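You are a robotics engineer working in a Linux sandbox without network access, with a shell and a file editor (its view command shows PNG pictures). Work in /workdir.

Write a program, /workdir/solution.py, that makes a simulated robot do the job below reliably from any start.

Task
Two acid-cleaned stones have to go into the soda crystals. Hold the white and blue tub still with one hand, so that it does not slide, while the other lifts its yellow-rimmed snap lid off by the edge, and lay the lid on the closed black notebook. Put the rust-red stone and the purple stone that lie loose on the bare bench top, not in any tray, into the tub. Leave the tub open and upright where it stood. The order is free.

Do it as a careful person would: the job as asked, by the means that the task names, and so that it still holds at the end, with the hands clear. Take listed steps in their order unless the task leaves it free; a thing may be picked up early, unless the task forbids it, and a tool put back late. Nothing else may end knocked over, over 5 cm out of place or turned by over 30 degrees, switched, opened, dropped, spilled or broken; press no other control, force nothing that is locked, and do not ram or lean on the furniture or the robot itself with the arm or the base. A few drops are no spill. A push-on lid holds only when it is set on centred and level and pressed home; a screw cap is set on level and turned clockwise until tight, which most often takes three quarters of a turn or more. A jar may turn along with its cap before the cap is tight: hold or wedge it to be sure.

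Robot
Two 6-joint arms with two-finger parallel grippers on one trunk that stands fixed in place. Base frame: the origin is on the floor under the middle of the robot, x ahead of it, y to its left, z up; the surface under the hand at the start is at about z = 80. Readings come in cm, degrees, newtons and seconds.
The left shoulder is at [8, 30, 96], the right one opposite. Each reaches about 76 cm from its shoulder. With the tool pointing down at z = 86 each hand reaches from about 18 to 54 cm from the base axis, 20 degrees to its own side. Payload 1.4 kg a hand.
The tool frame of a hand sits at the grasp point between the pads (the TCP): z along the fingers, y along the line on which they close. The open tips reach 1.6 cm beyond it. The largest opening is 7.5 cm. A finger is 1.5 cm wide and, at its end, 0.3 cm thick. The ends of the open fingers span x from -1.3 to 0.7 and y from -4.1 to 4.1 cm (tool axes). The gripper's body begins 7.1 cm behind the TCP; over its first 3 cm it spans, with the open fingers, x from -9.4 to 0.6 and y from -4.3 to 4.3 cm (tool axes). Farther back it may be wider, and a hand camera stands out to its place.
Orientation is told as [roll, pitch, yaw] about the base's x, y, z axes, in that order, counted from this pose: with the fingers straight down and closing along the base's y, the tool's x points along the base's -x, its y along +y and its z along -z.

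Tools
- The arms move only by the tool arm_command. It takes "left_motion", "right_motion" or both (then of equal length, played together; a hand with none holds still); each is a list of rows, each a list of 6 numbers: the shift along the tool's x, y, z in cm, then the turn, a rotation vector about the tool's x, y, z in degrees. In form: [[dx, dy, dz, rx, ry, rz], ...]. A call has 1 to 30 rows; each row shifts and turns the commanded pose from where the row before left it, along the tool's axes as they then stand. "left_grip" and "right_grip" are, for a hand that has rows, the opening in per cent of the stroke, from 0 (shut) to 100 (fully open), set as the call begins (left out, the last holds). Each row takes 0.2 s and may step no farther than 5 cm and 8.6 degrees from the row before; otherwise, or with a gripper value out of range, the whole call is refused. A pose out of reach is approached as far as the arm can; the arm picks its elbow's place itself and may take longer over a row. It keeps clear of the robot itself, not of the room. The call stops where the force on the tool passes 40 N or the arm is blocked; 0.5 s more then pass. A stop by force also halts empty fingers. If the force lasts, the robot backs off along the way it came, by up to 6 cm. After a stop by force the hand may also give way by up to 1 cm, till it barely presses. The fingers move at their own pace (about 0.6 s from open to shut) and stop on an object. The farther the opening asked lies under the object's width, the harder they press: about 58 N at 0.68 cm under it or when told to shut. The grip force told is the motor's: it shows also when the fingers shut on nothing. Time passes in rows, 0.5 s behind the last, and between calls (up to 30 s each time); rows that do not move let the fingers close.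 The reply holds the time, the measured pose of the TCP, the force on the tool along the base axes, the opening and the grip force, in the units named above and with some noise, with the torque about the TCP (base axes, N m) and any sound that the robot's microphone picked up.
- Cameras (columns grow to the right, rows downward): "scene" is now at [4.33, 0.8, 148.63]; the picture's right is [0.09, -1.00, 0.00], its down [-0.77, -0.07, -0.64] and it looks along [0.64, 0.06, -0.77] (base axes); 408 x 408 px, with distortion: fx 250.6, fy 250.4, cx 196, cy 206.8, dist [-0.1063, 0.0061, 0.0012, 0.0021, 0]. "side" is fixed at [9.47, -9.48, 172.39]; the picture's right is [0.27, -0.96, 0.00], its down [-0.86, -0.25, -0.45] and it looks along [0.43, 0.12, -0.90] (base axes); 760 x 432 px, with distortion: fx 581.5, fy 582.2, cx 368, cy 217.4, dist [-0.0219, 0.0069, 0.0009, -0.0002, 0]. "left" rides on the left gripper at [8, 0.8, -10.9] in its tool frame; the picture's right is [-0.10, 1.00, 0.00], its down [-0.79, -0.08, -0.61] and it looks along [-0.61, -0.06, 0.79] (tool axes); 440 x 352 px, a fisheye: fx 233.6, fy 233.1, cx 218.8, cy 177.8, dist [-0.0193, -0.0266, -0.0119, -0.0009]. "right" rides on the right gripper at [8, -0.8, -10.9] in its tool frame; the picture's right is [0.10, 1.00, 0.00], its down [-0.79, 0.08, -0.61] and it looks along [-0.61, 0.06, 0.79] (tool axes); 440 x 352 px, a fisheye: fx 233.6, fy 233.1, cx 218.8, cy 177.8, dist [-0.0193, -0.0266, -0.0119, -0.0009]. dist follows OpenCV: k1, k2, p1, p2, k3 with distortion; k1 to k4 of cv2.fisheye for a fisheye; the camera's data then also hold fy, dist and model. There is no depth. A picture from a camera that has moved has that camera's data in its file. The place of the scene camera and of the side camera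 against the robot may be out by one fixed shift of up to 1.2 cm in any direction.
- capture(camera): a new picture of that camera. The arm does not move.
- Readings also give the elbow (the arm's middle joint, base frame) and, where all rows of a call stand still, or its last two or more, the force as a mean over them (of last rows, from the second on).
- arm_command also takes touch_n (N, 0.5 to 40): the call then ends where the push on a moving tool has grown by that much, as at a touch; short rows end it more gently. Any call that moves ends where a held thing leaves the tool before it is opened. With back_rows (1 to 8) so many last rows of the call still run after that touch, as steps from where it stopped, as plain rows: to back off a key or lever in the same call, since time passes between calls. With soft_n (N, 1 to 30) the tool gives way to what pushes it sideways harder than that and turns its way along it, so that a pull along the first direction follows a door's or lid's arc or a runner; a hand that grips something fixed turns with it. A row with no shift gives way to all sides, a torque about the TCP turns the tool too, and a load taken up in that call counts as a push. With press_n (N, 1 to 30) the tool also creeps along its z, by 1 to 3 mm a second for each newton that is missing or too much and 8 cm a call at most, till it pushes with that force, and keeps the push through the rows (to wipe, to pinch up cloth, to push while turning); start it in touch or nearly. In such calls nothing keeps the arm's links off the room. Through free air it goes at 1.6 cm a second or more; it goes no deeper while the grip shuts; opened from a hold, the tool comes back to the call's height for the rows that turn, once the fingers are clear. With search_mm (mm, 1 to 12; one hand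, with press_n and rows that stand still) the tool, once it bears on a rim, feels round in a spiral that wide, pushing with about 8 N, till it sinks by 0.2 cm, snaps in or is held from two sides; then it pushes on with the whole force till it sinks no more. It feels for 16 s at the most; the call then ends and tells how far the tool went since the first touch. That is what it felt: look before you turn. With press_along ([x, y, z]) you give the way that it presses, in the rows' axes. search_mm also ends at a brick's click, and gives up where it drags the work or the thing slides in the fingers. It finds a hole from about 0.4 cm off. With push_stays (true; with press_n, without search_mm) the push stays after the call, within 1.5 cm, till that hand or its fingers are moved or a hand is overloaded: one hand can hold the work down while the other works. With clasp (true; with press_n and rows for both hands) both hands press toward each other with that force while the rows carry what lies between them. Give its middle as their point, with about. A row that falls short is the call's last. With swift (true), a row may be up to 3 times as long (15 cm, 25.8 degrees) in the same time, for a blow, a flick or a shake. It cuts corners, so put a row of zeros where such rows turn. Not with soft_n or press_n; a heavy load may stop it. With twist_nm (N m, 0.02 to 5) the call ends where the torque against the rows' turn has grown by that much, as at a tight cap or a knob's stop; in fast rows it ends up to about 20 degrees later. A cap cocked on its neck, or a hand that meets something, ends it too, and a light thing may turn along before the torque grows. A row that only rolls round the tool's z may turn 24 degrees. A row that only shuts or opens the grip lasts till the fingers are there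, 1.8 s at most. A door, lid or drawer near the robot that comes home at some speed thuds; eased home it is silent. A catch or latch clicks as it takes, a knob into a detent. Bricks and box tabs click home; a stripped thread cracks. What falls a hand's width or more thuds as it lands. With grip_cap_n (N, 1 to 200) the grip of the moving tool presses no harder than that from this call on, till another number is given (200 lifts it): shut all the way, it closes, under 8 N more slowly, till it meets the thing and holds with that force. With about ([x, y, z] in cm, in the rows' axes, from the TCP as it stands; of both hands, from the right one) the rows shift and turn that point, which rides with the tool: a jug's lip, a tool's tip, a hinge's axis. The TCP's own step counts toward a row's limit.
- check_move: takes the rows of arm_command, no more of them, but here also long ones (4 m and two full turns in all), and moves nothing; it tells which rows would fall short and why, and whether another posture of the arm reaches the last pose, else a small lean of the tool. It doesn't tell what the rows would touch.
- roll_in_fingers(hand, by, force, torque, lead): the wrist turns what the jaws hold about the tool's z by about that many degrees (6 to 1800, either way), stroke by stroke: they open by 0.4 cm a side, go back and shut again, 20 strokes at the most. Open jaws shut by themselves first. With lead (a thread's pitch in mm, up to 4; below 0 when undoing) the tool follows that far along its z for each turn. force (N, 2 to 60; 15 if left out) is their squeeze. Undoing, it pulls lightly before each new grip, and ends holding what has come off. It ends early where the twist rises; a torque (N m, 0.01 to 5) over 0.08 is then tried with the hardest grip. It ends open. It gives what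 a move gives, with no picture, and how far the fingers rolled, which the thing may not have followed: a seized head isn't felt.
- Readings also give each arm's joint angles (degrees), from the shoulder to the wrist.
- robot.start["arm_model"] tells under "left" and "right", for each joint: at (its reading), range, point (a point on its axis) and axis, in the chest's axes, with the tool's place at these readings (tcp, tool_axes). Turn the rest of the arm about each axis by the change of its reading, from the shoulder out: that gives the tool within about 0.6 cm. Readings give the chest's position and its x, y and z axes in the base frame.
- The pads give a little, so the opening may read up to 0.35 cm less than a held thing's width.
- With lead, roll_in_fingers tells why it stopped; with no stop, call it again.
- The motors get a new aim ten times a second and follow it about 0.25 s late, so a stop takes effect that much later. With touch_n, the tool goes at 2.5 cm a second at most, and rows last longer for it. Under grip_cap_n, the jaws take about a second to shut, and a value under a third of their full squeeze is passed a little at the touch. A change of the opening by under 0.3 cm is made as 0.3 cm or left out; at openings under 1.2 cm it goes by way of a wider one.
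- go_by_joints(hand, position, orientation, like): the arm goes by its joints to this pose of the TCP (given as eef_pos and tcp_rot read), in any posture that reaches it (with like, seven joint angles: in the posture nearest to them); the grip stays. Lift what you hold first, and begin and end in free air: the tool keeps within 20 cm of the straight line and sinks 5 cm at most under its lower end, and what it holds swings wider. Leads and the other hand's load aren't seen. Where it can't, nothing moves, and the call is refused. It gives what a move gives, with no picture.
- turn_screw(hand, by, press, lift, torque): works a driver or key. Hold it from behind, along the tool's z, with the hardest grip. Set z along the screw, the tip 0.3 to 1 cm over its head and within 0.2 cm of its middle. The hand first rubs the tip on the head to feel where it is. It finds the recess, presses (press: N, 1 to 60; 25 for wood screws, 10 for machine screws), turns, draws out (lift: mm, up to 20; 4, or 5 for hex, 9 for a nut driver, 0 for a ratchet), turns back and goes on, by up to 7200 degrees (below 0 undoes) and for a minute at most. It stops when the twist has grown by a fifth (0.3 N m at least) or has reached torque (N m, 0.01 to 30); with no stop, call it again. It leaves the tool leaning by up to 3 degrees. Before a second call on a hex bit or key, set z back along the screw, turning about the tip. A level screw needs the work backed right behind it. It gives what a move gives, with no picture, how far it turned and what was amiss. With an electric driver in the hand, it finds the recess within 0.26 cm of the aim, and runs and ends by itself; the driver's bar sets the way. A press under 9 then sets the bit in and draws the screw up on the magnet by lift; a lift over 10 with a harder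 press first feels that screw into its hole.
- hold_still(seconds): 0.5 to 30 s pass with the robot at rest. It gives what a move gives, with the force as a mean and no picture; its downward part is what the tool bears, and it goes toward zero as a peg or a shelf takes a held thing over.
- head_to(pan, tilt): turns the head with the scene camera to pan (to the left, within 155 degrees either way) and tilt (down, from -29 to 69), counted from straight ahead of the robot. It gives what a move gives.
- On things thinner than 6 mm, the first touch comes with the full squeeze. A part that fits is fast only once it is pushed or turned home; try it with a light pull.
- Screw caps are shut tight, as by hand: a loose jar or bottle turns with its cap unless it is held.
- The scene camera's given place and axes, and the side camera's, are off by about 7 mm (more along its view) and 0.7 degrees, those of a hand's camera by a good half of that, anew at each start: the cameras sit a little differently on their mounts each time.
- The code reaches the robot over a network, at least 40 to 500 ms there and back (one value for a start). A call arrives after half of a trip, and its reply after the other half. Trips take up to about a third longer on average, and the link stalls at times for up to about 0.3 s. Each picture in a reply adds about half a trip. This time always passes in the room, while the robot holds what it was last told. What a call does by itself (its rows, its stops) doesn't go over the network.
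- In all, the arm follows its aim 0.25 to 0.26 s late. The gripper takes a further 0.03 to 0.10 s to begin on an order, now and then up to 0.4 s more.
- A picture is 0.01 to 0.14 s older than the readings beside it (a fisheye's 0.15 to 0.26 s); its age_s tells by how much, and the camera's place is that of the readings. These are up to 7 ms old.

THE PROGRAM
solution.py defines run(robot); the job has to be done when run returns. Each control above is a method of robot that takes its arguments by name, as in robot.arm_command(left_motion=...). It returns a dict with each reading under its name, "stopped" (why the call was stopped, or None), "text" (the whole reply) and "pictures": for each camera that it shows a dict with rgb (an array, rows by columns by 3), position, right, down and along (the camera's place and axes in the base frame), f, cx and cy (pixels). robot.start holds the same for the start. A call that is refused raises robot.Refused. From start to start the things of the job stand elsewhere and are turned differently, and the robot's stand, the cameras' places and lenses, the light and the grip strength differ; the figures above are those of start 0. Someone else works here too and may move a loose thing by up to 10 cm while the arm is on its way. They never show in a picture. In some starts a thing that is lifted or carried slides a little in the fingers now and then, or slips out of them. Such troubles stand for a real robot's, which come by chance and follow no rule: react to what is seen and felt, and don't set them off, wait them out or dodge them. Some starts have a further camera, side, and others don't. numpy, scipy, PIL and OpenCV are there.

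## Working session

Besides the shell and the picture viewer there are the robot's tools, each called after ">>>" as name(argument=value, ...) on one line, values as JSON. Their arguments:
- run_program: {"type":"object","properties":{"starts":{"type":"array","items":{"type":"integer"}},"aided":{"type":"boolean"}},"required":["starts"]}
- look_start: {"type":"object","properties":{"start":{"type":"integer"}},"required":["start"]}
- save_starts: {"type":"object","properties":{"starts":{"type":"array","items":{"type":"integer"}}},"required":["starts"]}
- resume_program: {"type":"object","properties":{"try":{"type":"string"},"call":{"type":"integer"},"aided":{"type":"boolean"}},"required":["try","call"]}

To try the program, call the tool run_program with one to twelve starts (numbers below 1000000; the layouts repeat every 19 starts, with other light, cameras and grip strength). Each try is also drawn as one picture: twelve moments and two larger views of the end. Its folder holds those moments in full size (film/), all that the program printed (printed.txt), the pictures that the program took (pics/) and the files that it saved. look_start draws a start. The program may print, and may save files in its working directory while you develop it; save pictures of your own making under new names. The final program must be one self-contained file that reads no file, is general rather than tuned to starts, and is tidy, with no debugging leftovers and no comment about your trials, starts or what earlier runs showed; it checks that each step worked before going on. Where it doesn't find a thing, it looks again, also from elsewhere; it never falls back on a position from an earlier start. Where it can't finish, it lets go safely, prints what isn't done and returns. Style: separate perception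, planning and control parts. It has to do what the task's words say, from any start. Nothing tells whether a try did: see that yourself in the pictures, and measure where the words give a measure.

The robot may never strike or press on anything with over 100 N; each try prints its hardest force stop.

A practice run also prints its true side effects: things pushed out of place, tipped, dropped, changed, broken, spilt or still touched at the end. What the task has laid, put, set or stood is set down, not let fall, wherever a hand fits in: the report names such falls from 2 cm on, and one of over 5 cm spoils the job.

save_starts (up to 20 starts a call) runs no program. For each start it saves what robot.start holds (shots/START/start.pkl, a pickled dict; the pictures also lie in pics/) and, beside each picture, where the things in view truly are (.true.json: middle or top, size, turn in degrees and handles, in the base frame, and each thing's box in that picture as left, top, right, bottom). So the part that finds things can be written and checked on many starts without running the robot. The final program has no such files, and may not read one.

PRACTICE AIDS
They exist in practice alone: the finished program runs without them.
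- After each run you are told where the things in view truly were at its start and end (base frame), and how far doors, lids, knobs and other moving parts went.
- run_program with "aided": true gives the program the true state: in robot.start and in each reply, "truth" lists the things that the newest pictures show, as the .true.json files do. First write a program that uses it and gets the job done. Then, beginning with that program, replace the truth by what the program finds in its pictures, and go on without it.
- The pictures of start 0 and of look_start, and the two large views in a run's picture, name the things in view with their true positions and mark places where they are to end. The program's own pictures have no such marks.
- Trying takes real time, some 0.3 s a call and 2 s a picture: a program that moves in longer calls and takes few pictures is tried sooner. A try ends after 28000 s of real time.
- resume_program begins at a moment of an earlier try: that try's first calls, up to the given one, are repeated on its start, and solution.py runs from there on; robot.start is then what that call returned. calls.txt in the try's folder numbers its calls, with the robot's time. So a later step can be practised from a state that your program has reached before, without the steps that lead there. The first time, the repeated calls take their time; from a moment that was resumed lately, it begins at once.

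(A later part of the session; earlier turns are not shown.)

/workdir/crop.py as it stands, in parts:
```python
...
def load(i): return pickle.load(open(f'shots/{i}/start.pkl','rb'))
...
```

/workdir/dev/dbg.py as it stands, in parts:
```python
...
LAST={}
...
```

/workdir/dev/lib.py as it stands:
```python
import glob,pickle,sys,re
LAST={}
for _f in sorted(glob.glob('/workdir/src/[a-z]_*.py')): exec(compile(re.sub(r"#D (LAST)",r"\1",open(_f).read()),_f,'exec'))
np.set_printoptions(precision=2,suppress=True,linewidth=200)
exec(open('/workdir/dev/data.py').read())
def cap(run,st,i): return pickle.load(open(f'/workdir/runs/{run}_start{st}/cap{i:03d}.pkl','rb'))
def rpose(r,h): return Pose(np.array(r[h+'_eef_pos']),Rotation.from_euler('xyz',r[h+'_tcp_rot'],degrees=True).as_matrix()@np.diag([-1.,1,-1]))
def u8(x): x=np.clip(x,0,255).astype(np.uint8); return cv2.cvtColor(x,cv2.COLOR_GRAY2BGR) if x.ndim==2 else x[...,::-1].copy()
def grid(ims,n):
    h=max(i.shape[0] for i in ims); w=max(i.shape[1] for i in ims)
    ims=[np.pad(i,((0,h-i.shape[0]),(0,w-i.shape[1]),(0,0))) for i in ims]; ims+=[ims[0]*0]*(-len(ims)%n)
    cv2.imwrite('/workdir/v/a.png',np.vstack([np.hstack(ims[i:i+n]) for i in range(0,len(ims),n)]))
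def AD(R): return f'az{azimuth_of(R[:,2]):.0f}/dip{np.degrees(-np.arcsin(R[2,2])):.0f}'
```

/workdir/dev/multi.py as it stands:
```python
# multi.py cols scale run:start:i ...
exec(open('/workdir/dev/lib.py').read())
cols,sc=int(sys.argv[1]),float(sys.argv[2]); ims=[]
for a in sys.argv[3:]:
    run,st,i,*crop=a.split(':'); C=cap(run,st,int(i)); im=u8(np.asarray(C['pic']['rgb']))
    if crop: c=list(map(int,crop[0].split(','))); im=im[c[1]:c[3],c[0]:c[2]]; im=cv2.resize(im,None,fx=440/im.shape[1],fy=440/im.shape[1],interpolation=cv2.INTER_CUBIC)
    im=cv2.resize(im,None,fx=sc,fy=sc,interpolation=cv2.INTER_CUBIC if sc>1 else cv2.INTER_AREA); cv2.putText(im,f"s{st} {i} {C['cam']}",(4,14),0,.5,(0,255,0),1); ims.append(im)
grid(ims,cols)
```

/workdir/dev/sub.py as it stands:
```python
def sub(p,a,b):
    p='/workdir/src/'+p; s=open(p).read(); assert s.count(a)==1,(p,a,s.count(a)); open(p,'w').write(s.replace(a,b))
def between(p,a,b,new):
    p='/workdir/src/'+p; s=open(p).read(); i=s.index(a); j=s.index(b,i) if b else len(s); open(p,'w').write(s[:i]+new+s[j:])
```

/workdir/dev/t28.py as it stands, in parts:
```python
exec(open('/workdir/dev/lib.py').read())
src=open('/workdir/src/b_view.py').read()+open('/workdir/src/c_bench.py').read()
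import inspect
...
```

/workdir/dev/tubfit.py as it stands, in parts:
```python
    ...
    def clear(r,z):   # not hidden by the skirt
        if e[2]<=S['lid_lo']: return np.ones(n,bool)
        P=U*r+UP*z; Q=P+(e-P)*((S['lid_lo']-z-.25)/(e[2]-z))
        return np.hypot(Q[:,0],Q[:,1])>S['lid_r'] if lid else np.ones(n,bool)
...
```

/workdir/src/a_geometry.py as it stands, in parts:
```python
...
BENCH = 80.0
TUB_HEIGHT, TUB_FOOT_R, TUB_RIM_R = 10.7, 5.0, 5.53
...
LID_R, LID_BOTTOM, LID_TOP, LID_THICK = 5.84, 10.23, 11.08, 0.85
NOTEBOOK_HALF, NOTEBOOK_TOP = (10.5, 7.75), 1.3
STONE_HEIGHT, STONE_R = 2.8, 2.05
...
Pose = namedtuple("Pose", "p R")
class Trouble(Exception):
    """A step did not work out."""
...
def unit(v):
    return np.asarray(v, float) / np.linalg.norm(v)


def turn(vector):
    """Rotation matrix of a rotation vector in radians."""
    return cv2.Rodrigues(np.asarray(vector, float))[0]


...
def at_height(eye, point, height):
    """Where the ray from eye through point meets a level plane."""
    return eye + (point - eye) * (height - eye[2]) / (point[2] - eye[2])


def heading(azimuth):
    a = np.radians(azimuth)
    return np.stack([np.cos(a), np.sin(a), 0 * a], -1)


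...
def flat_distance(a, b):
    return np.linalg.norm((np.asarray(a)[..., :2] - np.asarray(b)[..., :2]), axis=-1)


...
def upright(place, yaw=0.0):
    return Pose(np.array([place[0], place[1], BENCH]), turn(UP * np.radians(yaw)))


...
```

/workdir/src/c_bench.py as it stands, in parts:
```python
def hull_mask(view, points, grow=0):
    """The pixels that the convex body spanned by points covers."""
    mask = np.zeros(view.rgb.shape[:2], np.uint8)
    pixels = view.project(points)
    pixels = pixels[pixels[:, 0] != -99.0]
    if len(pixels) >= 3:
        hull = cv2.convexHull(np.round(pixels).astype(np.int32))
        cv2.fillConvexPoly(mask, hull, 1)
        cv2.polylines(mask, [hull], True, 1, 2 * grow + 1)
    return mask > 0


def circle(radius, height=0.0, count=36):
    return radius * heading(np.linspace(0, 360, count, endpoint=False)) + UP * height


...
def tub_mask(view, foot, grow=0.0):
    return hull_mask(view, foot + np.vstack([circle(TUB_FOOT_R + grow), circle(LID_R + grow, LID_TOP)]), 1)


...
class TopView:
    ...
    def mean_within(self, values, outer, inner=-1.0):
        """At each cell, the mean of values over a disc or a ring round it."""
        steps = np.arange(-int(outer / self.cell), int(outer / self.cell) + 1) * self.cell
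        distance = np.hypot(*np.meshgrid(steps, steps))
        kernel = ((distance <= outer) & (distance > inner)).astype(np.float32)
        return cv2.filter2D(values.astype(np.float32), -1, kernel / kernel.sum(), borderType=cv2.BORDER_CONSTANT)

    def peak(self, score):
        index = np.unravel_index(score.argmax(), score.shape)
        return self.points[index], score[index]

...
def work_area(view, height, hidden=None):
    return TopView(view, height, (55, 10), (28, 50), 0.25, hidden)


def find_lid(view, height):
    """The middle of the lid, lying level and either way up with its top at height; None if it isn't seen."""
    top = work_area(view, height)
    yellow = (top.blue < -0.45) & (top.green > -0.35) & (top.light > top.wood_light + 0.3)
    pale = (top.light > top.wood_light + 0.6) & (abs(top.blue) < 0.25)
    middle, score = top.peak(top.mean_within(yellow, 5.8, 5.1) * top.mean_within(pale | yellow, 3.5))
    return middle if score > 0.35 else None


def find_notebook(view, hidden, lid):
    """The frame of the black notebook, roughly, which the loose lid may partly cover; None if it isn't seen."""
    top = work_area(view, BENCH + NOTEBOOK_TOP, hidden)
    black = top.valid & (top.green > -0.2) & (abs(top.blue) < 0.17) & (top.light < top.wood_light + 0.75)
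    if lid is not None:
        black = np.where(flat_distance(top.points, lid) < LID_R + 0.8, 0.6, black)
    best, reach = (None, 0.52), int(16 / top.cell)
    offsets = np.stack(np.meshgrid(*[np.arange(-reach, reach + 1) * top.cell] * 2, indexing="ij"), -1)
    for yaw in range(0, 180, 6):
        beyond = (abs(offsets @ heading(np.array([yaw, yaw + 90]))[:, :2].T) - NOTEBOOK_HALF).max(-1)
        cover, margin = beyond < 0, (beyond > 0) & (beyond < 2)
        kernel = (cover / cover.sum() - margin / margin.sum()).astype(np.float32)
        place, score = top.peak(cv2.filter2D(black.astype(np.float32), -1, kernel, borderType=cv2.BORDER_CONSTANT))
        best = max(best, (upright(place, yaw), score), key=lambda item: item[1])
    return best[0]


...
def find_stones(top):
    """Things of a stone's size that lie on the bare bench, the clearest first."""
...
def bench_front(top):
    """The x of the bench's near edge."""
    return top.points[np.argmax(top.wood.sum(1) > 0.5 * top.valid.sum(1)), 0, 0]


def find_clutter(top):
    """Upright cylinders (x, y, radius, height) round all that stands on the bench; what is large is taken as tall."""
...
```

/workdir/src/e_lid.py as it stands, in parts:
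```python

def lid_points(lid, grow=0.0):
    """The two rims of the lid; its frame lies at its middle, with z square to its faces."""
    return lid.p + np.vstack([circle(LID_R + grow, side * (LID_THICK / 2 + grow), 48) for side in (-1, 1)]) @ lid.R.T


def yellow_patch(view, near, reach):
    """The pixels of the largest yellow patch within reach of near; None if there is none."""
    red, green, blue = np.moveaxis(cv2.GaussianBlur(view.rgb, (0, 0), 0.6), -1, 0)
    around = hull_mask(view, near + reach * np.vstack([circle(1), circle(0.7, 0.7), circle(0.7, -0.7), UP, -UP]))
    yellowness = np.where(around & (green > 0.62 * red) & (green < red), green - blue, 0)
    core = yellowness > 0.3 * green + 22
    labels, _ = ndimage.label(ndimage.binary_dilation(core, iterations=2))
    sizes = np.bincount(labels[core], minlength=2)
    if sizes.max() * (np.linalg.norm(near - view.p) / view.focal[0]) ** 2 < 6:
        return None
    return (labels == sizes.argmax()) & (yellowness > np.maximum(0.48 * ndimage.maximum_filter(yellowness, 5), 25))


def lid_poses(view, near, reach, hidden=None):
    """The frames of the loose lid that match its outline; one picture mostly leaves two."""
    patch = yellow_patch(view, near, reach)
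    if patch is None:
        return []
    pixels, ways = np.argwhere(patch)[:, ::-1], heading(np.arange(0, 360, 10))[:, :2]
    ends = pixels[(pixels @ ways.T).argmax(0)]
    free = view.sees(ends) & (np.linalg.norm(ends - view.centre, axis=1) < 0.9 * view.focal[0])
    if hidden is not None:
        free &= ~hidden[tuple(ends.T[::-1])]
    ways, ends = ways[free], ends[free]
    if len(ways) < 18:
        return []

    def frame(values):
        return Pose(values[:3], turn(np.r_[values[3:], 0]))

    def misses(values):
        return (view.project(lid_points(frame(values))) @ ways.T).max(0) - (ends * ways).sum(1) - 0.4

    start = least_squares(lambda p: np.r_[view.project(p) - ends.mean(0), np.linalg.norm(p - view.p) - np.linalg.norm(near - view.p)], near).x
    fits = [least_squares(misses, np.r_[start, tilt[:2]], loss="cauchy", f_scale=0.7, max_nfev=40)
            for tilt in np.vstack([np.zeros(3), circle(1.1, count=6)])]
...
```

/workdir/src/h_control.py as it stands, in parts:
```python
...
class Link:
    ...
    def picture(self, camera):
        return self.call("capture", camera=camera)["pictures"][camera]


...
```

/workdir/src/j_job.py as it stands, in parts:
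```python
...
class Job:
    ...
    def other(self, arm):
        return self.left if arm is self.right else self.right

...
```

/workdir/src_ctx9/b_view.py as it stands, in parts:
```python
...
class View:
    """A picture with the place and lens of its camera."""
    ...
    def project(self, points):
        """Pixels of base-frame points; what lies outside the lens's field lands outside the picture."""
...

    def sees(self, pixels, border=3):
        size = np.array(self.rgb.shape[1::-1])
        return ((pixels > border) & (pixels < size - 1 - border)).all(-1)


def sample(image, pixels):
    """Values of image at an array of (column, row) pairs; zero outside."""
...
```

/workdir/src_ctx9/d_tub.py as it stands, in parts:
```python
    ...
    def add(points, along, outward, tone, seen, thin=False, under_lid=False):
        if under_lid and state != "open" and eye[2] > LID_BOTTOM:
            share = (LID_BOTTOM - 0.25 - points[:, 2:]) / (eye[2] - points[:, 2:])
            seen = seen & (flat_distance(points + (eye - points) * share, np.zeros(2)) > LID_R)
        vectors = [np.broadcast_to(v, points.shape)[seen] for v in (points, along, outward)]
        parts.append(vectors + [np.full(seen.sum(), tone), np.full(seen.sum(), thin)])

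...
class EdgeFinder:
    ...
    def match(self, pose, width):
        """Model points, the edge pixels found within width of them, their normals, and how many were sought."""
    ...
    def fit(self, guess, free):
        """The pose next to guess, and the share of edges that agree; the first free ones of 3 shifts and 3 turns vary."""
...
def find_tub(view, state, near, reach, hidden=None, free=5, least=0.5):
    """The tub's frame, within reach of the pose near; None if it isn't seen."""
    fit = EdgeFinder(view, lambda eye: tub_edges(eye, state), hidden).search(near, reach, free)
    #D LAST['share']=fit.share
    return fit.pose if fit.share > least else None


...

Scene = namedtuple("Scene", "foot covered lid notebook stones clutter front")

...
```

```bash
cd /workdir && cut -c1-170 runs/051_start201/dbg.txt; python3 dev/multi.py 4 0.75 051:201:3:120,60,320,260 051:201:4:120,60,320,260 051:201:8:120,60,320,260 051:201:9:120,60,320,260 051:201:10:120,60,320,260 051:201:11:120,60,320,260 051:201:15:120,60,320,260 051:201:16:120,60,320,260 051:201:21:120,60,320,260 051:201:22:120,60,320,260 051:201:27:120,60,320,260 051:201:28:120,60,320,260
```

```text
[0] camera error left [-0.44 -0.04 0.51] | T[44.0 12.0 85.4]/0 L[51.9 39.5 81.8]/0 J[48.4 -4.9 81.4]/0 F[61.6 9.1 81.4]/0 N[52.0 40.0 80.6]/0
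[1] camera error right [ 0.32 -0.56 -0.03] 
[2] lid [52.19 39.19 81.35] [0.01 0. 1. ] 
[2] chord 66 200 
[2] touch 81.05 [0.72 0.35 0.59 0.67 0.07 0.03] [-0. 1. 8.] 
[4] shut 0.00 | L[54.9 39.3 81.8]/0
[5] raised 0.00 
[6] lid [55.18 38.91 81.57] [0. 0.03 1. ] 
[6] wedge 45 200 
[7] lid [55.37 39.43 81.64] [0. 0.02 1. ] 
[7] touch 82.35 [0.53 0.71 0.57 0.05 0.03] [-1. -0. 4.] | L[55.1 39.2 81.8]/0
[10] shut 0.00 | L[55.8 38.7 81.8]/0
[11] raised 0.00 
[12] lid [56.06 38.07 81.56] [-0. 0.03 1. ] | L[55.7 38.7 81.8]/0
[12] wedge 45 8 
[13] lid [56.09 38.8 81.68] [-0.01 -0.01 -1. ] 
[13] touch 82.34 [ 0.66 0.55 0.55 0.09 -0. ] [-2. -0. 5.] | L[55.9 38.6 81.8]/0
[16] shut 0.00 | L[56.5 38.3 81.8]/0 N[52.1 40.0 80.6]/0
[17] raised 0.00 
[18] lid [56.85 37.64 81.54] [ 0.01 -0.01 -1. ] | N[52.0 40.0 80.6]/0
[18] wedge 57 15 
[19] lid [56.94 38.41 81.54] [0. 0.02 1. ] 
[19] touch 82.09 [0.45 0.7 0.49 0.26 0.03 0.02] [-2. 0. 5.] 
[22] shut 0.00 | L[57.3 37.9 81.8]/0
[23] raised 0.00 
[24] lid [58.1 37.08 81.55] [-0. 0.03 1. ] | L[57.8 37.7 81.8]/0
[24] wedge 33 15 
[25] lid [58.06 37.93 81.77] [-0.01 -0. -1. ] 
[25] touch 82.44 [0.79 0.68 0.34 0.03 0.08] [-3. -0. 4.] | L[57.9 37.7 81.8]/0
[28] shut 0.07 | L[58.3 37.3 81.8]/0
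[29] raised 0.07 
```

View /workdir/v/a.png

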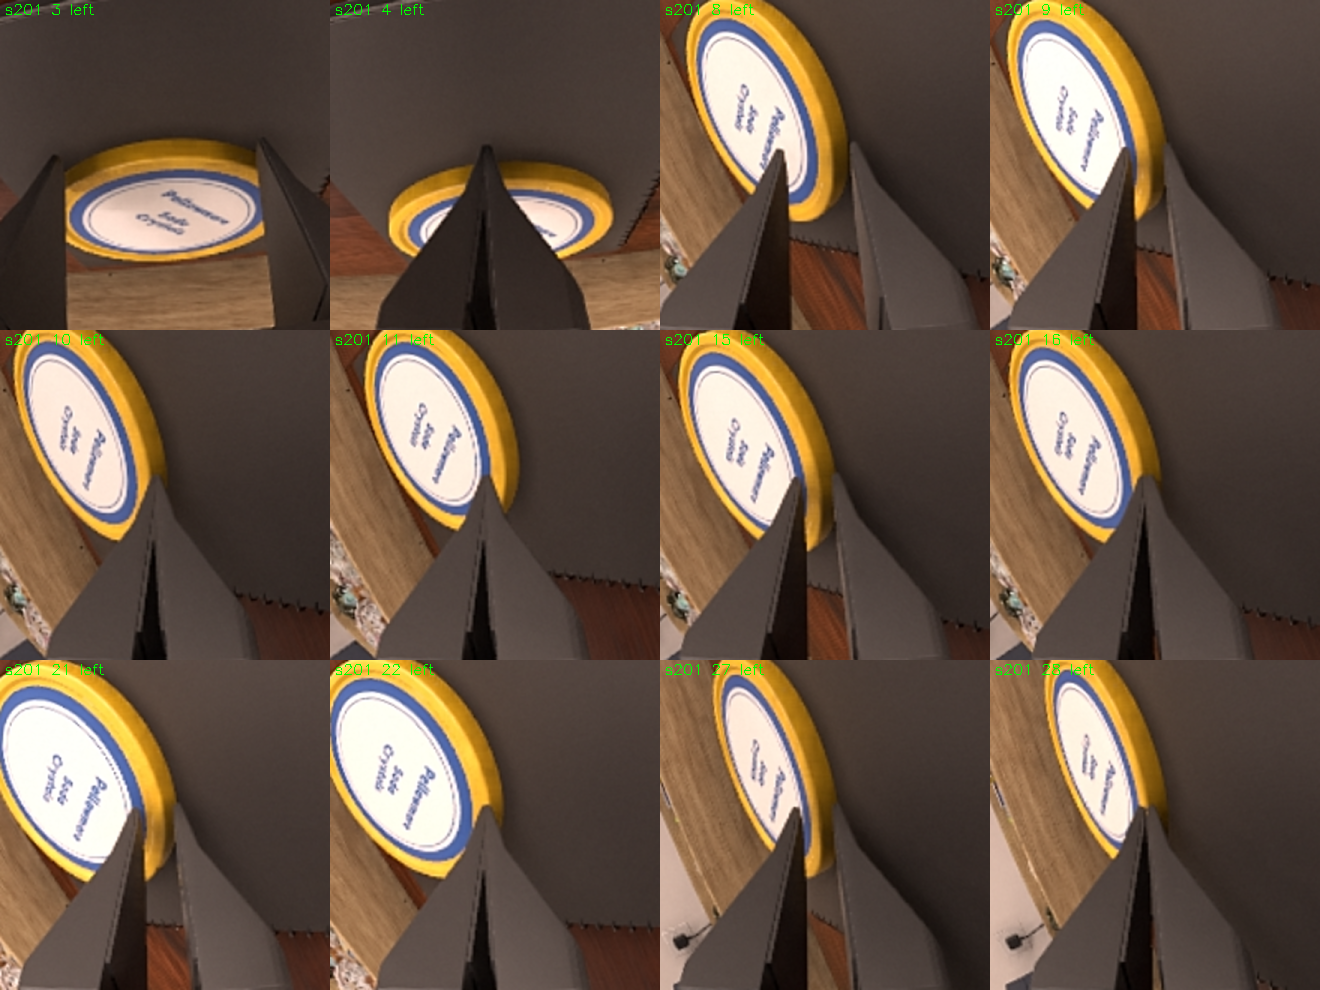

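```bash
cd /workdir && cat > /tmp/e.py <<'E'
exec(open('/workdir/dev/sub.py').read())
# ---------------- perception
s=open('/workdir/src/d_tub.py').read(); i=s.index('Scene = namedtuple'); open('/workdir/src/d_tub.py','w').write(s[:i].rstrip('\n')+'\n')
open('/workdir/src/e_lid.py','w').write('''

def lid_points(lid, grow=0.0):
    """The two rims of the loose lid, whose frame lies at its middle with z square to its faces."""
    return lid.p + np.vstack([circle(LID_R + grow, side * (LID_THICK / 2 + grow), 48) for side in (-1, 1)]) @ lid.R.T


def yellow_patch(view, near, reach):
    """The pixels of the largest yellow patch within reach of near; None if there is none."""
    red, green, blue = np.moveaxis(cv2.GaussianBlur(view.rgb, (0, 0), 0.6), -1, 0)
    around = hull_mask(view, near + np.vstack([circle(reach, height) for height in (-8, 8)]))
    yellowness = np.where(around & (green > 0.62 * red) & (green < red), green - blue, 0)
    core = yellowness > 0.3 * green + 22
    labels, _ = ndimage.label(ndimage.binary_dilation(core, iterations=2))
    sizes = np.bincount(labels[core], minlength=2)
    if sizes.max() * (np.linalg.norm(near - view.p) / view.focal[0]) ** 2 < 6:
        return None
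    return (labels == sizes.argmax()) & (yellowness > np.maximum(0.48 * ndimage.maximum_filter(yellowness, 5), 25))


def lid_frames(view, hidden, near, reach):
    """The frames of the loose lid that match its outline; a single picture mostly leaves two different ones."""
    patch = yellow_patch(view, near, reach)
    if patch is None:
        return []
    pixels, ways = np.argwhere(patch)[:, ::-1], heading(np.arange(0, 360, 10))[:, :2]
    ends = pixels[(pixels @ ways.T).argmax(0)]
    free = view.sees(ends) & (np.linalg.norm(ends - view.centre, axis=1) < 0.9 * view.focal[0]) & ~hidden[tuple(ends.T[::-1])]
    ways, ends = ways[free], ends[free]
    if len(ways) < 20:
        return []

    def frame(values):
        return Pose(values[:3], turn(np.r_[values[3:], 0]))

    def misses(values):
        return (view.project(lid_points(frame(values))) @ ways.T).max(0) - (ends * ways).sum(1) - 0.4

    start = view.p + np.linalg.norm(near - view.p) * unit(view.R @ np.r_[(ends.mean(0) - view.centre) / view.focal, 1])
    fits = [least_squares(misses, np.r_[start, tilt[:2]], loss="cauchy", f_scale=0.7, max_nfev=50)
            for tilt in np.vstack([np.zeros(3), circle(1.1, count=6)])]
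    costs = np.array([fit.cost / len(ways) for fit in fits])
    #D LAST['lidfits']=[(cost,fit.x) for cost,fit in zip(costs,fits)]
    return [frame(fit.x) for fit, cost in zip(fits, costs) if cost < min(2 * costs.min() + 0.05, 0.45)]


def agreeing(frames, earlier):
    """Of the lid's frames, the one that faces most like one from an earlier picture."""
    if not frames or not earlier:
        raise Trouble("the loose lid isn't seen")
    return max(frames, key=lambda frame: max(abs(frame.R[:, 2] @ other.R[:, 2]) for other in earlier))


def is_upturned(view, lid):
    """Whether the lid shows its yellow inside rather than its label."""
    _, green, blue = np.median(sample(view.rgb, view.project(lid.p + circle(2.5) @ lid.R.T)), 0)
    return blue < 0.6 * green


Scene = namedtuple("Scene", "foot covered lid notebook stones clutter front")


def find_closed_tub(view, lifted_at):
    """The foot of the tub with the lid on it, or None. A lid that was lifted counts only if it is back in its place."""
    lid = find_lid(view, BENCH + LID_TOP)
    if lid is None or (lifted_at is not None and flat_distance(lid, lifted_at) > 1.2):
        return None
    return find_tub(view, "shut", upright(lid), 1.2, free=2, least=0.56)


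def find_loose_lid(view, foot):
    """The loose lid's middle, exact if it lies level with the notebook's cover, and its pixels; None if it isn't seen."""
    level = find_lid(view, BENCH + NOTEBOOK_TOP + LID_THICK)
    if level is not None:
        return level, hull_mask(view, lid_points(Pose(level, np.eye(3)), 0.5))
    frames = lid_frames(view, np.zeros(view.rgb.shape[:2], bool), foot + [0, 12, 5], 24)
    if not frames:
        return None, np.zeros(view.rgb.shape[:2], bool)
    return at_height(view.p, frames[0].p, BENCH + TUB_HEIGHT / 2), hull_mask(view, lid_points(frames[0], 0.5))


def read_scene(view, last_foot, lifted):
    """All that the head camera tells about the bench; lifted says whether the lid has been off the tub."""
    tub = find_closed_tub(view, last_foot if lifted else None)
    covered, lid, hidden = tub is not None, None, False
    if not covered and last_foot is not None:
        lid, hidden = find_loose_lid(view, last_foot)
        tub = find_tub(view, "open", upright(last_foot), 12, hidden, free=2, least=0.3)
    if tub is None:
        raise Trouble("the tub isn't seen")
    notebook = find_notebook(view, tub_mask(view, tub.p, 0.2), hidden)
    if notebook is None:
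        raise Trouble("the notebook isn't seen")
    corners = np.array(list(product((-1, 1), (-1, 1), (0, 1)))) * np.r_[np.add(NOTEBOOK_HALF, 1), 2.5]
    hidden = hidden | tub_mask(view, tub.p, 0.2) | hull_mask(view, notebook.p + corners @ notebook.R.T)
    top = work_area(view, BENCH + STONE_HEIGHT / 2, hidden)
    return Scene(tub.p, covered, lid, notebook, find_stones(top), find_clutter(top), bench_front(top))
''')
E
echo; sed -n 45,116p src/f_kin.py
```

```text
        return q, error

    def solve(self, goal, near=None, margin=3.0):
        """Joint angles that reach goal, or None."""
        guesses = [] if near is None else [near]
        for guess in guesses + [np.array([0.0, 30, 100, 0, 90, 0])]:
            q, error = self.refine(goal, guess, margin)
            if error < 0.1:
                return q
        return None

    def loaded(self, q, force, ahead):
        """The joint aim with which the soft arm, held at q, presses with force along a line through the TCP plus ahead."""
        pose, points, axes = self.chain(q)
        return q + np.degrees(np.cross(axes, (pose.p + ahead - points) / 100) @ force / self.STIFFNESS)

    def play(self, pose):
        """How far friction lets each joint lag behind its aim; the shoulder's grows with the reach."""
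        return np.array([0.15, flat_distance(pose.p, self.points[0]) / 80, 0.35, 0.4, 0.25, 0.2])

    def leading(self, pose, q, lag):
        """The aim that leads the tool at pose, with joint angles q, by lag."""
        return placed(pose, within(self.forward(q), self.forward(q + lag)))

    def reaches(self, poses):
        q = None
        for pose in poses:
            q = self.solve(pose, q)
            if q is None:
                return False
        return True

    def can_press(self, pose, force, ahead):
        """Whether the aim for that press lies within the joints' ranges and leaves the elbow bent."""
        q = self.solve(pose)
        aimed = None if q is None else self.loaded(q, force, ahead)
        return q is not None and (aimed > self.limits[:, 0]).all() and (aimed < self.limits[:, 1]).all() and aimed[2] > 42

    def bearing(self, place):
        return azimuth_of(place - self.points[0])


def pose_gap(start, end):
    """The length of a move, with two degrees counted as one cm."""
    return max(np.linalg.norm(end.p - start.p), np.degrees(np.linalg.norm(turn_vector(start.R.T @ end.R))) / 2)


def straight_path(start, end, pace):
    twist, count = turn_vector(start.R.T @ end.R), int(pose_gap(start, end) / pace) + 1
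    return [Pose(start.p + share * (end.p - start.p), start.R @ turn(share * twist)) for share in np.arange(1, count + 1) / count]


def joint_path(kinematics, start, end, count):
    return [kinematics.forward(q) for q in np.linspace(start, end, count + 1)]


def paced_joint_path(kinematics, start, end, pace):
    fine = joint_path(kinematics, start, end, 12)
    return joint_path(kinematics, start, end, int(12 * max(map(pose_gap, fine, fine[1:])) / pace) + 1)[1:]


def rows_along(poses):
    """Rows for arm_command that lead from the first pose through the others."""
    steps = [within(start, end) for start, end in zip(poses, poses[1:])]
    return [[float(a) for a in np.r_[step.p, np.degrees(turn_vector(step.R))]] for step in steps]


def ready_pose(side, roll=0.0):
    """Raised, out of the head camera's way, with the fingers standing against the far wall."""
    sign = 1 if side == "left" else -1
    return Pose(np.array([47.0, 36.0 * sign, 114.0]), aim(8 * sign, 15, roll))
```

```bash
cd /workdir && python3 /tmp/e.py && cat > /tmp/e2.py <<'E'
exec(open('/workdir/dev/sub.py').read())
between('e_lid.py','def find_loose_lid',None,'''def find_loose_lid(view, foot):
    """The loose lid's frame, or None; its size tells its height only roughly, so a low and level one is put at the cover's."""
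    frames = lid_frames(view, None, foot + [0, 16, 5], 30)
    if not frames:
        return None
    lid = max(frames, key=lambda frame: abs(frame.R[2, 2]))
    #D LAST['rawlid']=lid
    lying = abs(lid.R[2, 2]) > np.cos(np.radians(15)) and lid.p[2] < BENCH + 7.5
    height = NOTEBOOK_TOP + LID_THICK / 2 if lying else np.clip(lid.p[2] - BENCH, 4, LID_TOP)
    return Pose(at_height(view.p, lid.p, BENCH + height), lid.R)


def read_scene(view, last_foot, lifted):
    """All that the head camera tells about the bench; lifted says whether the lid has been off the tub."""
    tub = find_closed_tub(view, last_foot if lifted else None)
    covered, lid = tub is not None, None
    if not covered and last_foot is not None:
        lid = find_loose_lid(view, last_foot)
        tub = find_tub(view, "open", upright(last_foot), 12, lid_mask(view, lid), free=2, least=0.33)
    if tub is None:
        raise Trouble("the tub isn't seen")
    hidden = tub_mask(view, tub.p, 0.2) | lid_mask(view, lid)
    notebook = find_notebook(view, hidden)
    if notebook is None:
        raise Trouble("the notebook isn't seen")
    corners = np.array(list(product((-1, 1), (-1, 1), (0, 1)))) * np.r_[np.add(NOTEBOOK_HALF, 1), 2.5]
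    top = work_area(view, BENCH + STONE_HEIGHT / 2, hidden | hull_mask(view, notebook.p + corners @ notebook.R.T))
    return Scene(tub.p, covered, lid, notebook, find_stones(top), find_clutter(top), bench_front(top))


def beyond_notebook(notebook, places):
    """How far places lie outside the notebook's outline; inside it is below zero."""
    return (abs((places - notebook.p) @ notebook.R)[..., :2] - NOTEBOOK_HALF).max(-1)


def lid_on_notebook(scene):
    return scene.lid is not None and scene.lid.p[2] < BENCH + 3 and beyond_notebook(scene.notebook, scene.lid.p) < -4
''')
sub('e_lid.py','''def yellow_patch''','''def lid_mask(view, lid):
    return np.zeros(view.rgb.shape[:2], bool) if lid is None else hull_mask(view, lid_points(lid, 0.2), 1)


def yellow_patch''')
sub('e_lid.py','''    free = view.sees(ends) & (np.linalg.norm(ends - view.centre, axis=1) < 0.9 * view.focal[0]) & ~hidden[tuple(ends.T[::-1])]
''','''    free = view.sees(ends) & (np.linalg.norm(ends - view.centre, axis=1) < 0.9 * view.focal[0])
    if hidden is not None:
        free &= ~hidden[ends[:, 1], ends[:, 0]]
''')
between('c_bench.py','def find_lid','    best, reach','''def find_lid(view):
    """The middle of the lid where it lies on the tub; None if it isn't seen."""
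    top = work_area(view, BENCH + LID_TOP)
    yellow = (top.blue < -0.45) & (top.green > -0.35) & (top.light > top.wood_light + 0.3)
    pale = (top.light > top.wood_light + 0.6) & (abs(top.blue) < 0.25)
    middle, score = top.peak(top.mean_within(yellow, 5.8, 5.1) * top.mean_within(pale, 3.5))
    return middle if score > 0.35 else None


def find_notebook(view, hidden):
    """The frame of the black notebook, roughly, which may be partly hidden; None if it isn't seen."""
    top = work_area(view, BENCH + NOTEBOOK_TOP, hidden)
    black = np.where(top.valid, (top.green > -0.2) & (abs(top.blue) < 0.17) & (top.light < top.wood_light + 0.75), 0.45)
''')
sub('c_bench.py','(None, 0.52)','(None, 0.5)')
sub('c_bench.py','''    return best[0]
''','''    #D LAST['nb']=best[1]
    return best[0]
''')
sub('e_lid.py','find_lid(view, BENCH + LID_TOP)','find_lid(view)')
E
python3 /tmp/e2.py; cat > dev/t52.py <<'E'
exec(open('/workdir/dev/lib.py').read())
def one(a):
    f,foot=a; C=pickle.load(open(f,'rb'))
    T={t['name']:t for t in C['truth'] or []}; view=View(C['pic']); LAST.clear()
    try: s=read_scene(view,foot,True)
    except Trouble as t: return f[14:],str(t),None
    if s.covered: return f[14:],'covered',[LAST['nb']]
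    if s.lid is None: return f[14:],'no lid',None
    r=LAST['rawlid']; d=(s.lid.p-s.notebook.p)[:2]
    e=d-(np.array(T['lid']['centre'])-T['notebook']['centre'])[:2] if 'lid' in T and 'notebook' in T else d*0
    return f[14:],'on' if lid_on_notebook(s) else 'off',[LAST['nb'],r.p[2],np.degrees(np.arccos(abs(r.R[2,2]))),*e,min(c for c,_ in LAST['lidfits'])]
jobs=[]
for d in sorted(glob.glob('/workdir/runs/04[789]_start*')+glob.glob('/workdir/runs/050_start*')):
    L=[re.match(r'\[(\d+)\] scene \S+ foot \[\s*(\S+)\s+(\S+?)\s*\]',l) for l in open(d+'/dbg.txt')]; L=[m for m in L if m]
    for m in L[:1]+L[1::3]: jobs.append((f'{d}/cap{int(m[1]):03d}.pkl',np.array([float(m[2]),float(m[3]),80])))
from multiprocessing import Pool
R=Pool(2).map(one,jobs)
from collections import Counter; print(Counter(r[1] for r in R))
for k in ('on','covered'):
    A=np.array([r[2] for r in R if r[1]==k]); print(k,'nb z tilt ex ey cost'); print(np.percentile(A,(0,5,50,95,100),axis=0))
for r in R:
    if r[1] not in ('on','covered'): print(r[0],r[1],np.array(r[2] or []))
E
time python3 dev/t52.py
```

```text
Counter({'on': 94, 'covered': 49, 'off': 5})
on nb z tilt ex ey cost
[[ 0.54 81.36  0.    0.    0.    0.01]
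 [ 0.58 83.41  0.15  0.    0.    0.01]
 [ 0.65 84.42  1.29  0.31  0.6   0.07]
 [ 0.68 86.21  5.39  0.51  0.81  0.12]
 [ 0.68 87.24 14.32  0.61  0.84  0.18]]
covered nb z tilt ex ey cost
[[0.83]
 [0.85]
 [0.95]
 [0.96]
 [0.97]]
047_start1/cap034.pkl off [ 0.63 81.29 17.21 -2.57 -0.98  0.16]
047_start1/cap048.pkl off [ 0.62 80.58 21.06 -2.84 -1.28  0.14]
047_start1/cap064.pkl off [ 0.63 81.25 16.99 -2.57 -0.99  0.16]
050_start209/cap039.pkl off [ 0.83 83.3   6.37 -0.   -0.    0.08]
050_start209/cap056.pkl off [ 0.83 83.27  1.53 -0.   -0.    0.07]
real	0m47.122s
user	1m8.768s
sys	0m2.876s
```

```bash
cd /workdir && cat > /tmp/e2.py <<'E'
exec(open('/workdir/dev/sub.py').read())
between('c_bench.py','def find_lid','def find_notebook','''def find_level_lid(view, height):
    """How well the lid, either way up, is seen lying level with its top at height, and its middle."""
    top = work_area(view, BENCH + height)
    yellow = (top.blue < -0.45) & (top.green > -0.35) & (top.light > top.wood_light + 0.3)
    pale = (top.light > top.wood_light + 0.6) & (abs(top.blue) < 0.25)
    ring = top.mean_within(yellow, 5.8, 5.1) - top.mean_within(yellow, 7.3, 6.6)
    return top.peak(ring * top.mean_within(pale | yellow, 3.5))[::-1]


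''')
sub('c_bench.py','''    mask = np.zeros(view.rgb.shape[:2], np.uint8)
    pixels = view.project(points)
    pixels = pixels[pixels[:, 0] != -99.0]
''','''    pixels = view.project(points)
    return filled_hull(view, pixels[pixels[:, 0] != -99.0], grow)


def filled_hull(view, pixels, grow):
    mask = np.zeros(view.rgb.shape[:2], np.uint8)
''')
sub('b_view.py','''    def sees(''','''    def ray(self, pixel):
        """Roughly, the direction in which a pixel looks."""
        return unit(self.R @ np.r_[(pixel - self.centre) / self.focal, 1])

    def sees(''')
between('e_lid.py','def lid_mask','def yellow_patch','')
sub('e_lid.py','''    """The pixels of the largest yellow patch within reach of near; None if there is none."""''','''    """The pixels (column, row) of the largest yellow patch within reach of near; None if there is none."""''')
sub('e_lid.py','''    return (labels == sizes.argmax()) & (yellowness > np.maximum(0.48 * ndimage.maximum_filter(yellowness, 5), 25))''',
'''    inside = yellowness > np.maximum(0.48 * ndimage.maximum_filter(yellowness, 5), 25)
    return np.argwhere(inside & (labels == sizes.argmax()))[:, ::-1]''')
between('e_lid.py','    patch = yellow_patch(view, near, reach)','    ways, ends = ways','''    patch, ways = yellow_patch(view, near, reach), heading(np.arange(0, 360, 10))[:, :2]
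    if patch is None:
        return []
    ends = patch[(patch @ ways.T).argmax(0)]
    free = view.sees(ends) & (np.linalg.norm(ends - view.centre, axis=1) < 0.9 * view.focal[0]) & ~hidden[ends[:, 1], ends[:, 0]]
''')
sub('e_lid.py','unit(view.R @ np.r_[(ends.mean(0) - view.centre) / view.focal, 1])','view.ray(ends.mean(0))')
between('e_lid.py','def find_closed_tub','    notebook = find_notebook','''def find_closed_tub(view, lifted_at):
    """The frame of the tub with the lid on it, or None. A lid that was lifted counts only if it is back in its place."""
    score, lid = find_level_lid(view, LID_TOP)
    #D LAST['high']=score
    if score < 0.3 or (lifted_at is not None and flat_distance(lid, lifted_at) > 1.2):
        return None
    return find_tub(view, "shut", upright(lid), 1.2, free=2, least=0.56)


def find_loose_lid(view, foot):
    """The loose lid's middle, or None, and the pixels that it covers. Unless it lies level, it is put at half the tub's height."""
    score, lid = max((find_level_lid(view, height) for height in (NOTEBOOK_TOP + LID_THICK, LID_TOP)), key=lambda peak: peak[0])
    #D LAST['low']=score
    if score > 0.35:
        return lid, hull_mask(view, lid_points(Pose(lid, np.eye(3)), 0.3), 1)
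    patch = yellow_patch(view, foot + [0, 16, 5], 30)
    if patch is None:
        return None, filled_hull(view, [], 0)
    return at_height(view.p, view.p + view.ray(patch.mean(0)), BENCH + TUB_HEIGHT / 2), filled_hull(view, patch, 1)


def read_scene(view, last_foot, lifted):
    """All that the head camera tells about the bench; lifted says whether the lid has been off the tub."""
    tub = find_closed_tub(view, last_foot if lifted else None)
    covered, lid, hidden = tub is not None, None, False
    if not covered and last_foot is not None:
        lid, hidden = find_loose_lid(view, last_foot)
        tub = find_tub(view, "open", upright(last_foot), 12, hidden, free=2, least=0.33)
    if tub is None:
        raise Trouble("the tub isn't seen")
    hidden = hidden | tub_mask(view, tub.p, 0.2)
''')
sub('e_lid.py','scene.lid.p[2] < BENCH + 3 and beyond_notebook(scene.notebook, scene.lid.p)','scene.lid[2] < BENCH + 3 and beyond_notebook(scene.notebook, scene.lid)')
sub('c_bench.py','(None, 0.5)','(None, 0.47)')
E
python3 /tmp/e2.py; python3 - <<'E'
s=open('/workdir/dev/t52.py').read()
s=s.replace("r=LAST['rawlid']; d=(s.lid.p-","d=(s.lid-").replace("r.p[2],np.degrees(np.arccos(abs(r.R[2,2]))),*e,min(c for c,_ in LAST['lidfits'])]","LAST['high'],LAST['low'],LAST['low']-LAST['high'],*e,*s.lid,*s.foot[:2],LAST['share']]").replace("'covered',[LAST['nb']]","'covered',[LAST['nb'],LAST['high']]").replace("L[:1]+L[1::3]","(L if '209' in d else L[:1]+L[1::3])").replace("nb z tilt ex ey cost","nb high low diff ex ey lid foot share")
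s=s.replace("from multi","jobs=[(f,np.array([44.6,16.2,80]) if '209' in f and '002' not in f else p) for f,p in jobs]+[('/workdir/runs/049_start142/cap020.pkl',np.array([45,20,80.]))]\nfrom multi")
open('/workdir/dev/t52.py','w').write(s)
E
time python3 dev/t52.py
```

```text
Counter({'on': 86, 'covered': 48, 'off': 18, "the notebook isn't seen": 2})
on nb high low diff ex ey lid foot share
[[ 0.54  0.38  0.55  0.   -0.05  0.   45.25 28.   82.15 38.35 -1.44  0.62]
 [ 0.56  0.43  0.61  0.03  0.    0.   46.25 29.31 82.15 43.49 -0.7   0.71]
 [ 0.63  0.5   0.72  0.24  0.2   0.45 51.75 34.5  82.15 47.8  11.41  0.8 ]
 [ 0.66  0.62  0.94  0.42  0.45  0.74 57.5  39.94 82.15 64.   17.45  0.86]
 [ 0.66  0.67  1.    0.56  0.6   1.05 59.5  40.5  82.15 66.41 20.99  0.89]]
covered nb high low diff ex ey lid foot share
[[0.83 0.48]
 [0.85 0.55]
 [0.95 0.82]
 [0.96 0.95]
 [0.97 0.98]]
047_start11/cap021.pkl off [ 0.5   0.63  0.63  0.   -6.25 -4.85 46.5  36.   91.08 45.01 13.37  0.81]
047_start11/cap041.pkl off [ 0.5   0.63  0.63  0.   -6.25 -4.85 46.5  36.   91.08 45.28 13.13  0.83]
048_start128/cap027.pkl off [ 0.53  0.65  0.65  0.   -6.2  -4.1  48.   31.   91.08 45.34 13.01  0.85]
048_start128/cap049.pkl off [ 0.53  0.63  0.63  0.   -6.2  -4.1  48.   31.   91.08 46.29 12.58  0.84]
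048_start131/cap021.pkl off [ 0.53  0.71  0.71  0.   -5.9  -4.3  44.75 31.75 91.08 41.92 14.33  0.82]
048_start131/cap040.pkl off [ 0.53  0.7   0.7   0.   -5.9  -4.3  44.75 31.75 91.08 42.85 13.81  0.75]
049_start138/cap025.pkl off [ 0.49  0.58  0.58  0.   -6.3  -3.95 46.   31.25 91.08 51.3  11.82  0.83]
050_start201/cap022.pkl off [ 0.47  0.82  0.82  0.   -0.   -0.   45.75 36.25 91.08 44.04 13.02  0.6 ]
050_start201/cap041.pkl off [ 0.47  0.83  0.83  0.   -0.   -0.   45.75 36.25 91.08 44.41 12.51  0.58]
050_start206/cap022.pkl the notebook isn't seen []
050_start206/cap040.pkl the notebook isn't seen []
050_start208/cap022.pkl off [ 0.49  0.57  0.57  0.   -0.   -0.   47.75 35.25 91.08 59.27 14.88  0.78]
050_start209/cap018.pkl off [ 0.91  0.79  0.79  0.   -0.   -0.   42.5  18.75 91.08 44.07 14.93  0.76]
050_start209/cap025.pkl off [ 0.96  0.19  0.19  0.   -0.   -0.   40.37 21.16 85.35 44.08 14.89  0.8 ]
050_start209/cap034.pkl off [ 0.81  0.5   0.97  0.47 -0.   -0.   41.25 26.75 82.15 44.17 14.87  0.79]
050_start209/cap039.pkl off [ 0.81  0.5   0.97  0.47 -0.   -0.   41.25 26.75 82.15 44.17 14.87  0.79]
050_start209/cap045.pkl off [ 0.82  0.49  0.96  0.47 -0.   -0.   41.25 26.5  82.15 44.13 15.13  0.79]
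050_start209/cap055.pkl off [ 0.81  0.49  0.97  0.48 -0.   -0.   41.25 26.75 82.15 44.14 15.13  0.8 ]
050_start209/cap056.pkl off [ 0.82  0.49  0.96  0.47 -0.   -0.   41.25 26.5  82.15 44.14 15.13  0.79]
050_start209/cap057.pkl off [ 0.81  0.49  0.97  0.48 -0.   -0.   41.25 26.75 82.15 44.13 15.13  0.79]
real	0m52.640s
user	1m6.273s
sys	0m3.326s
```

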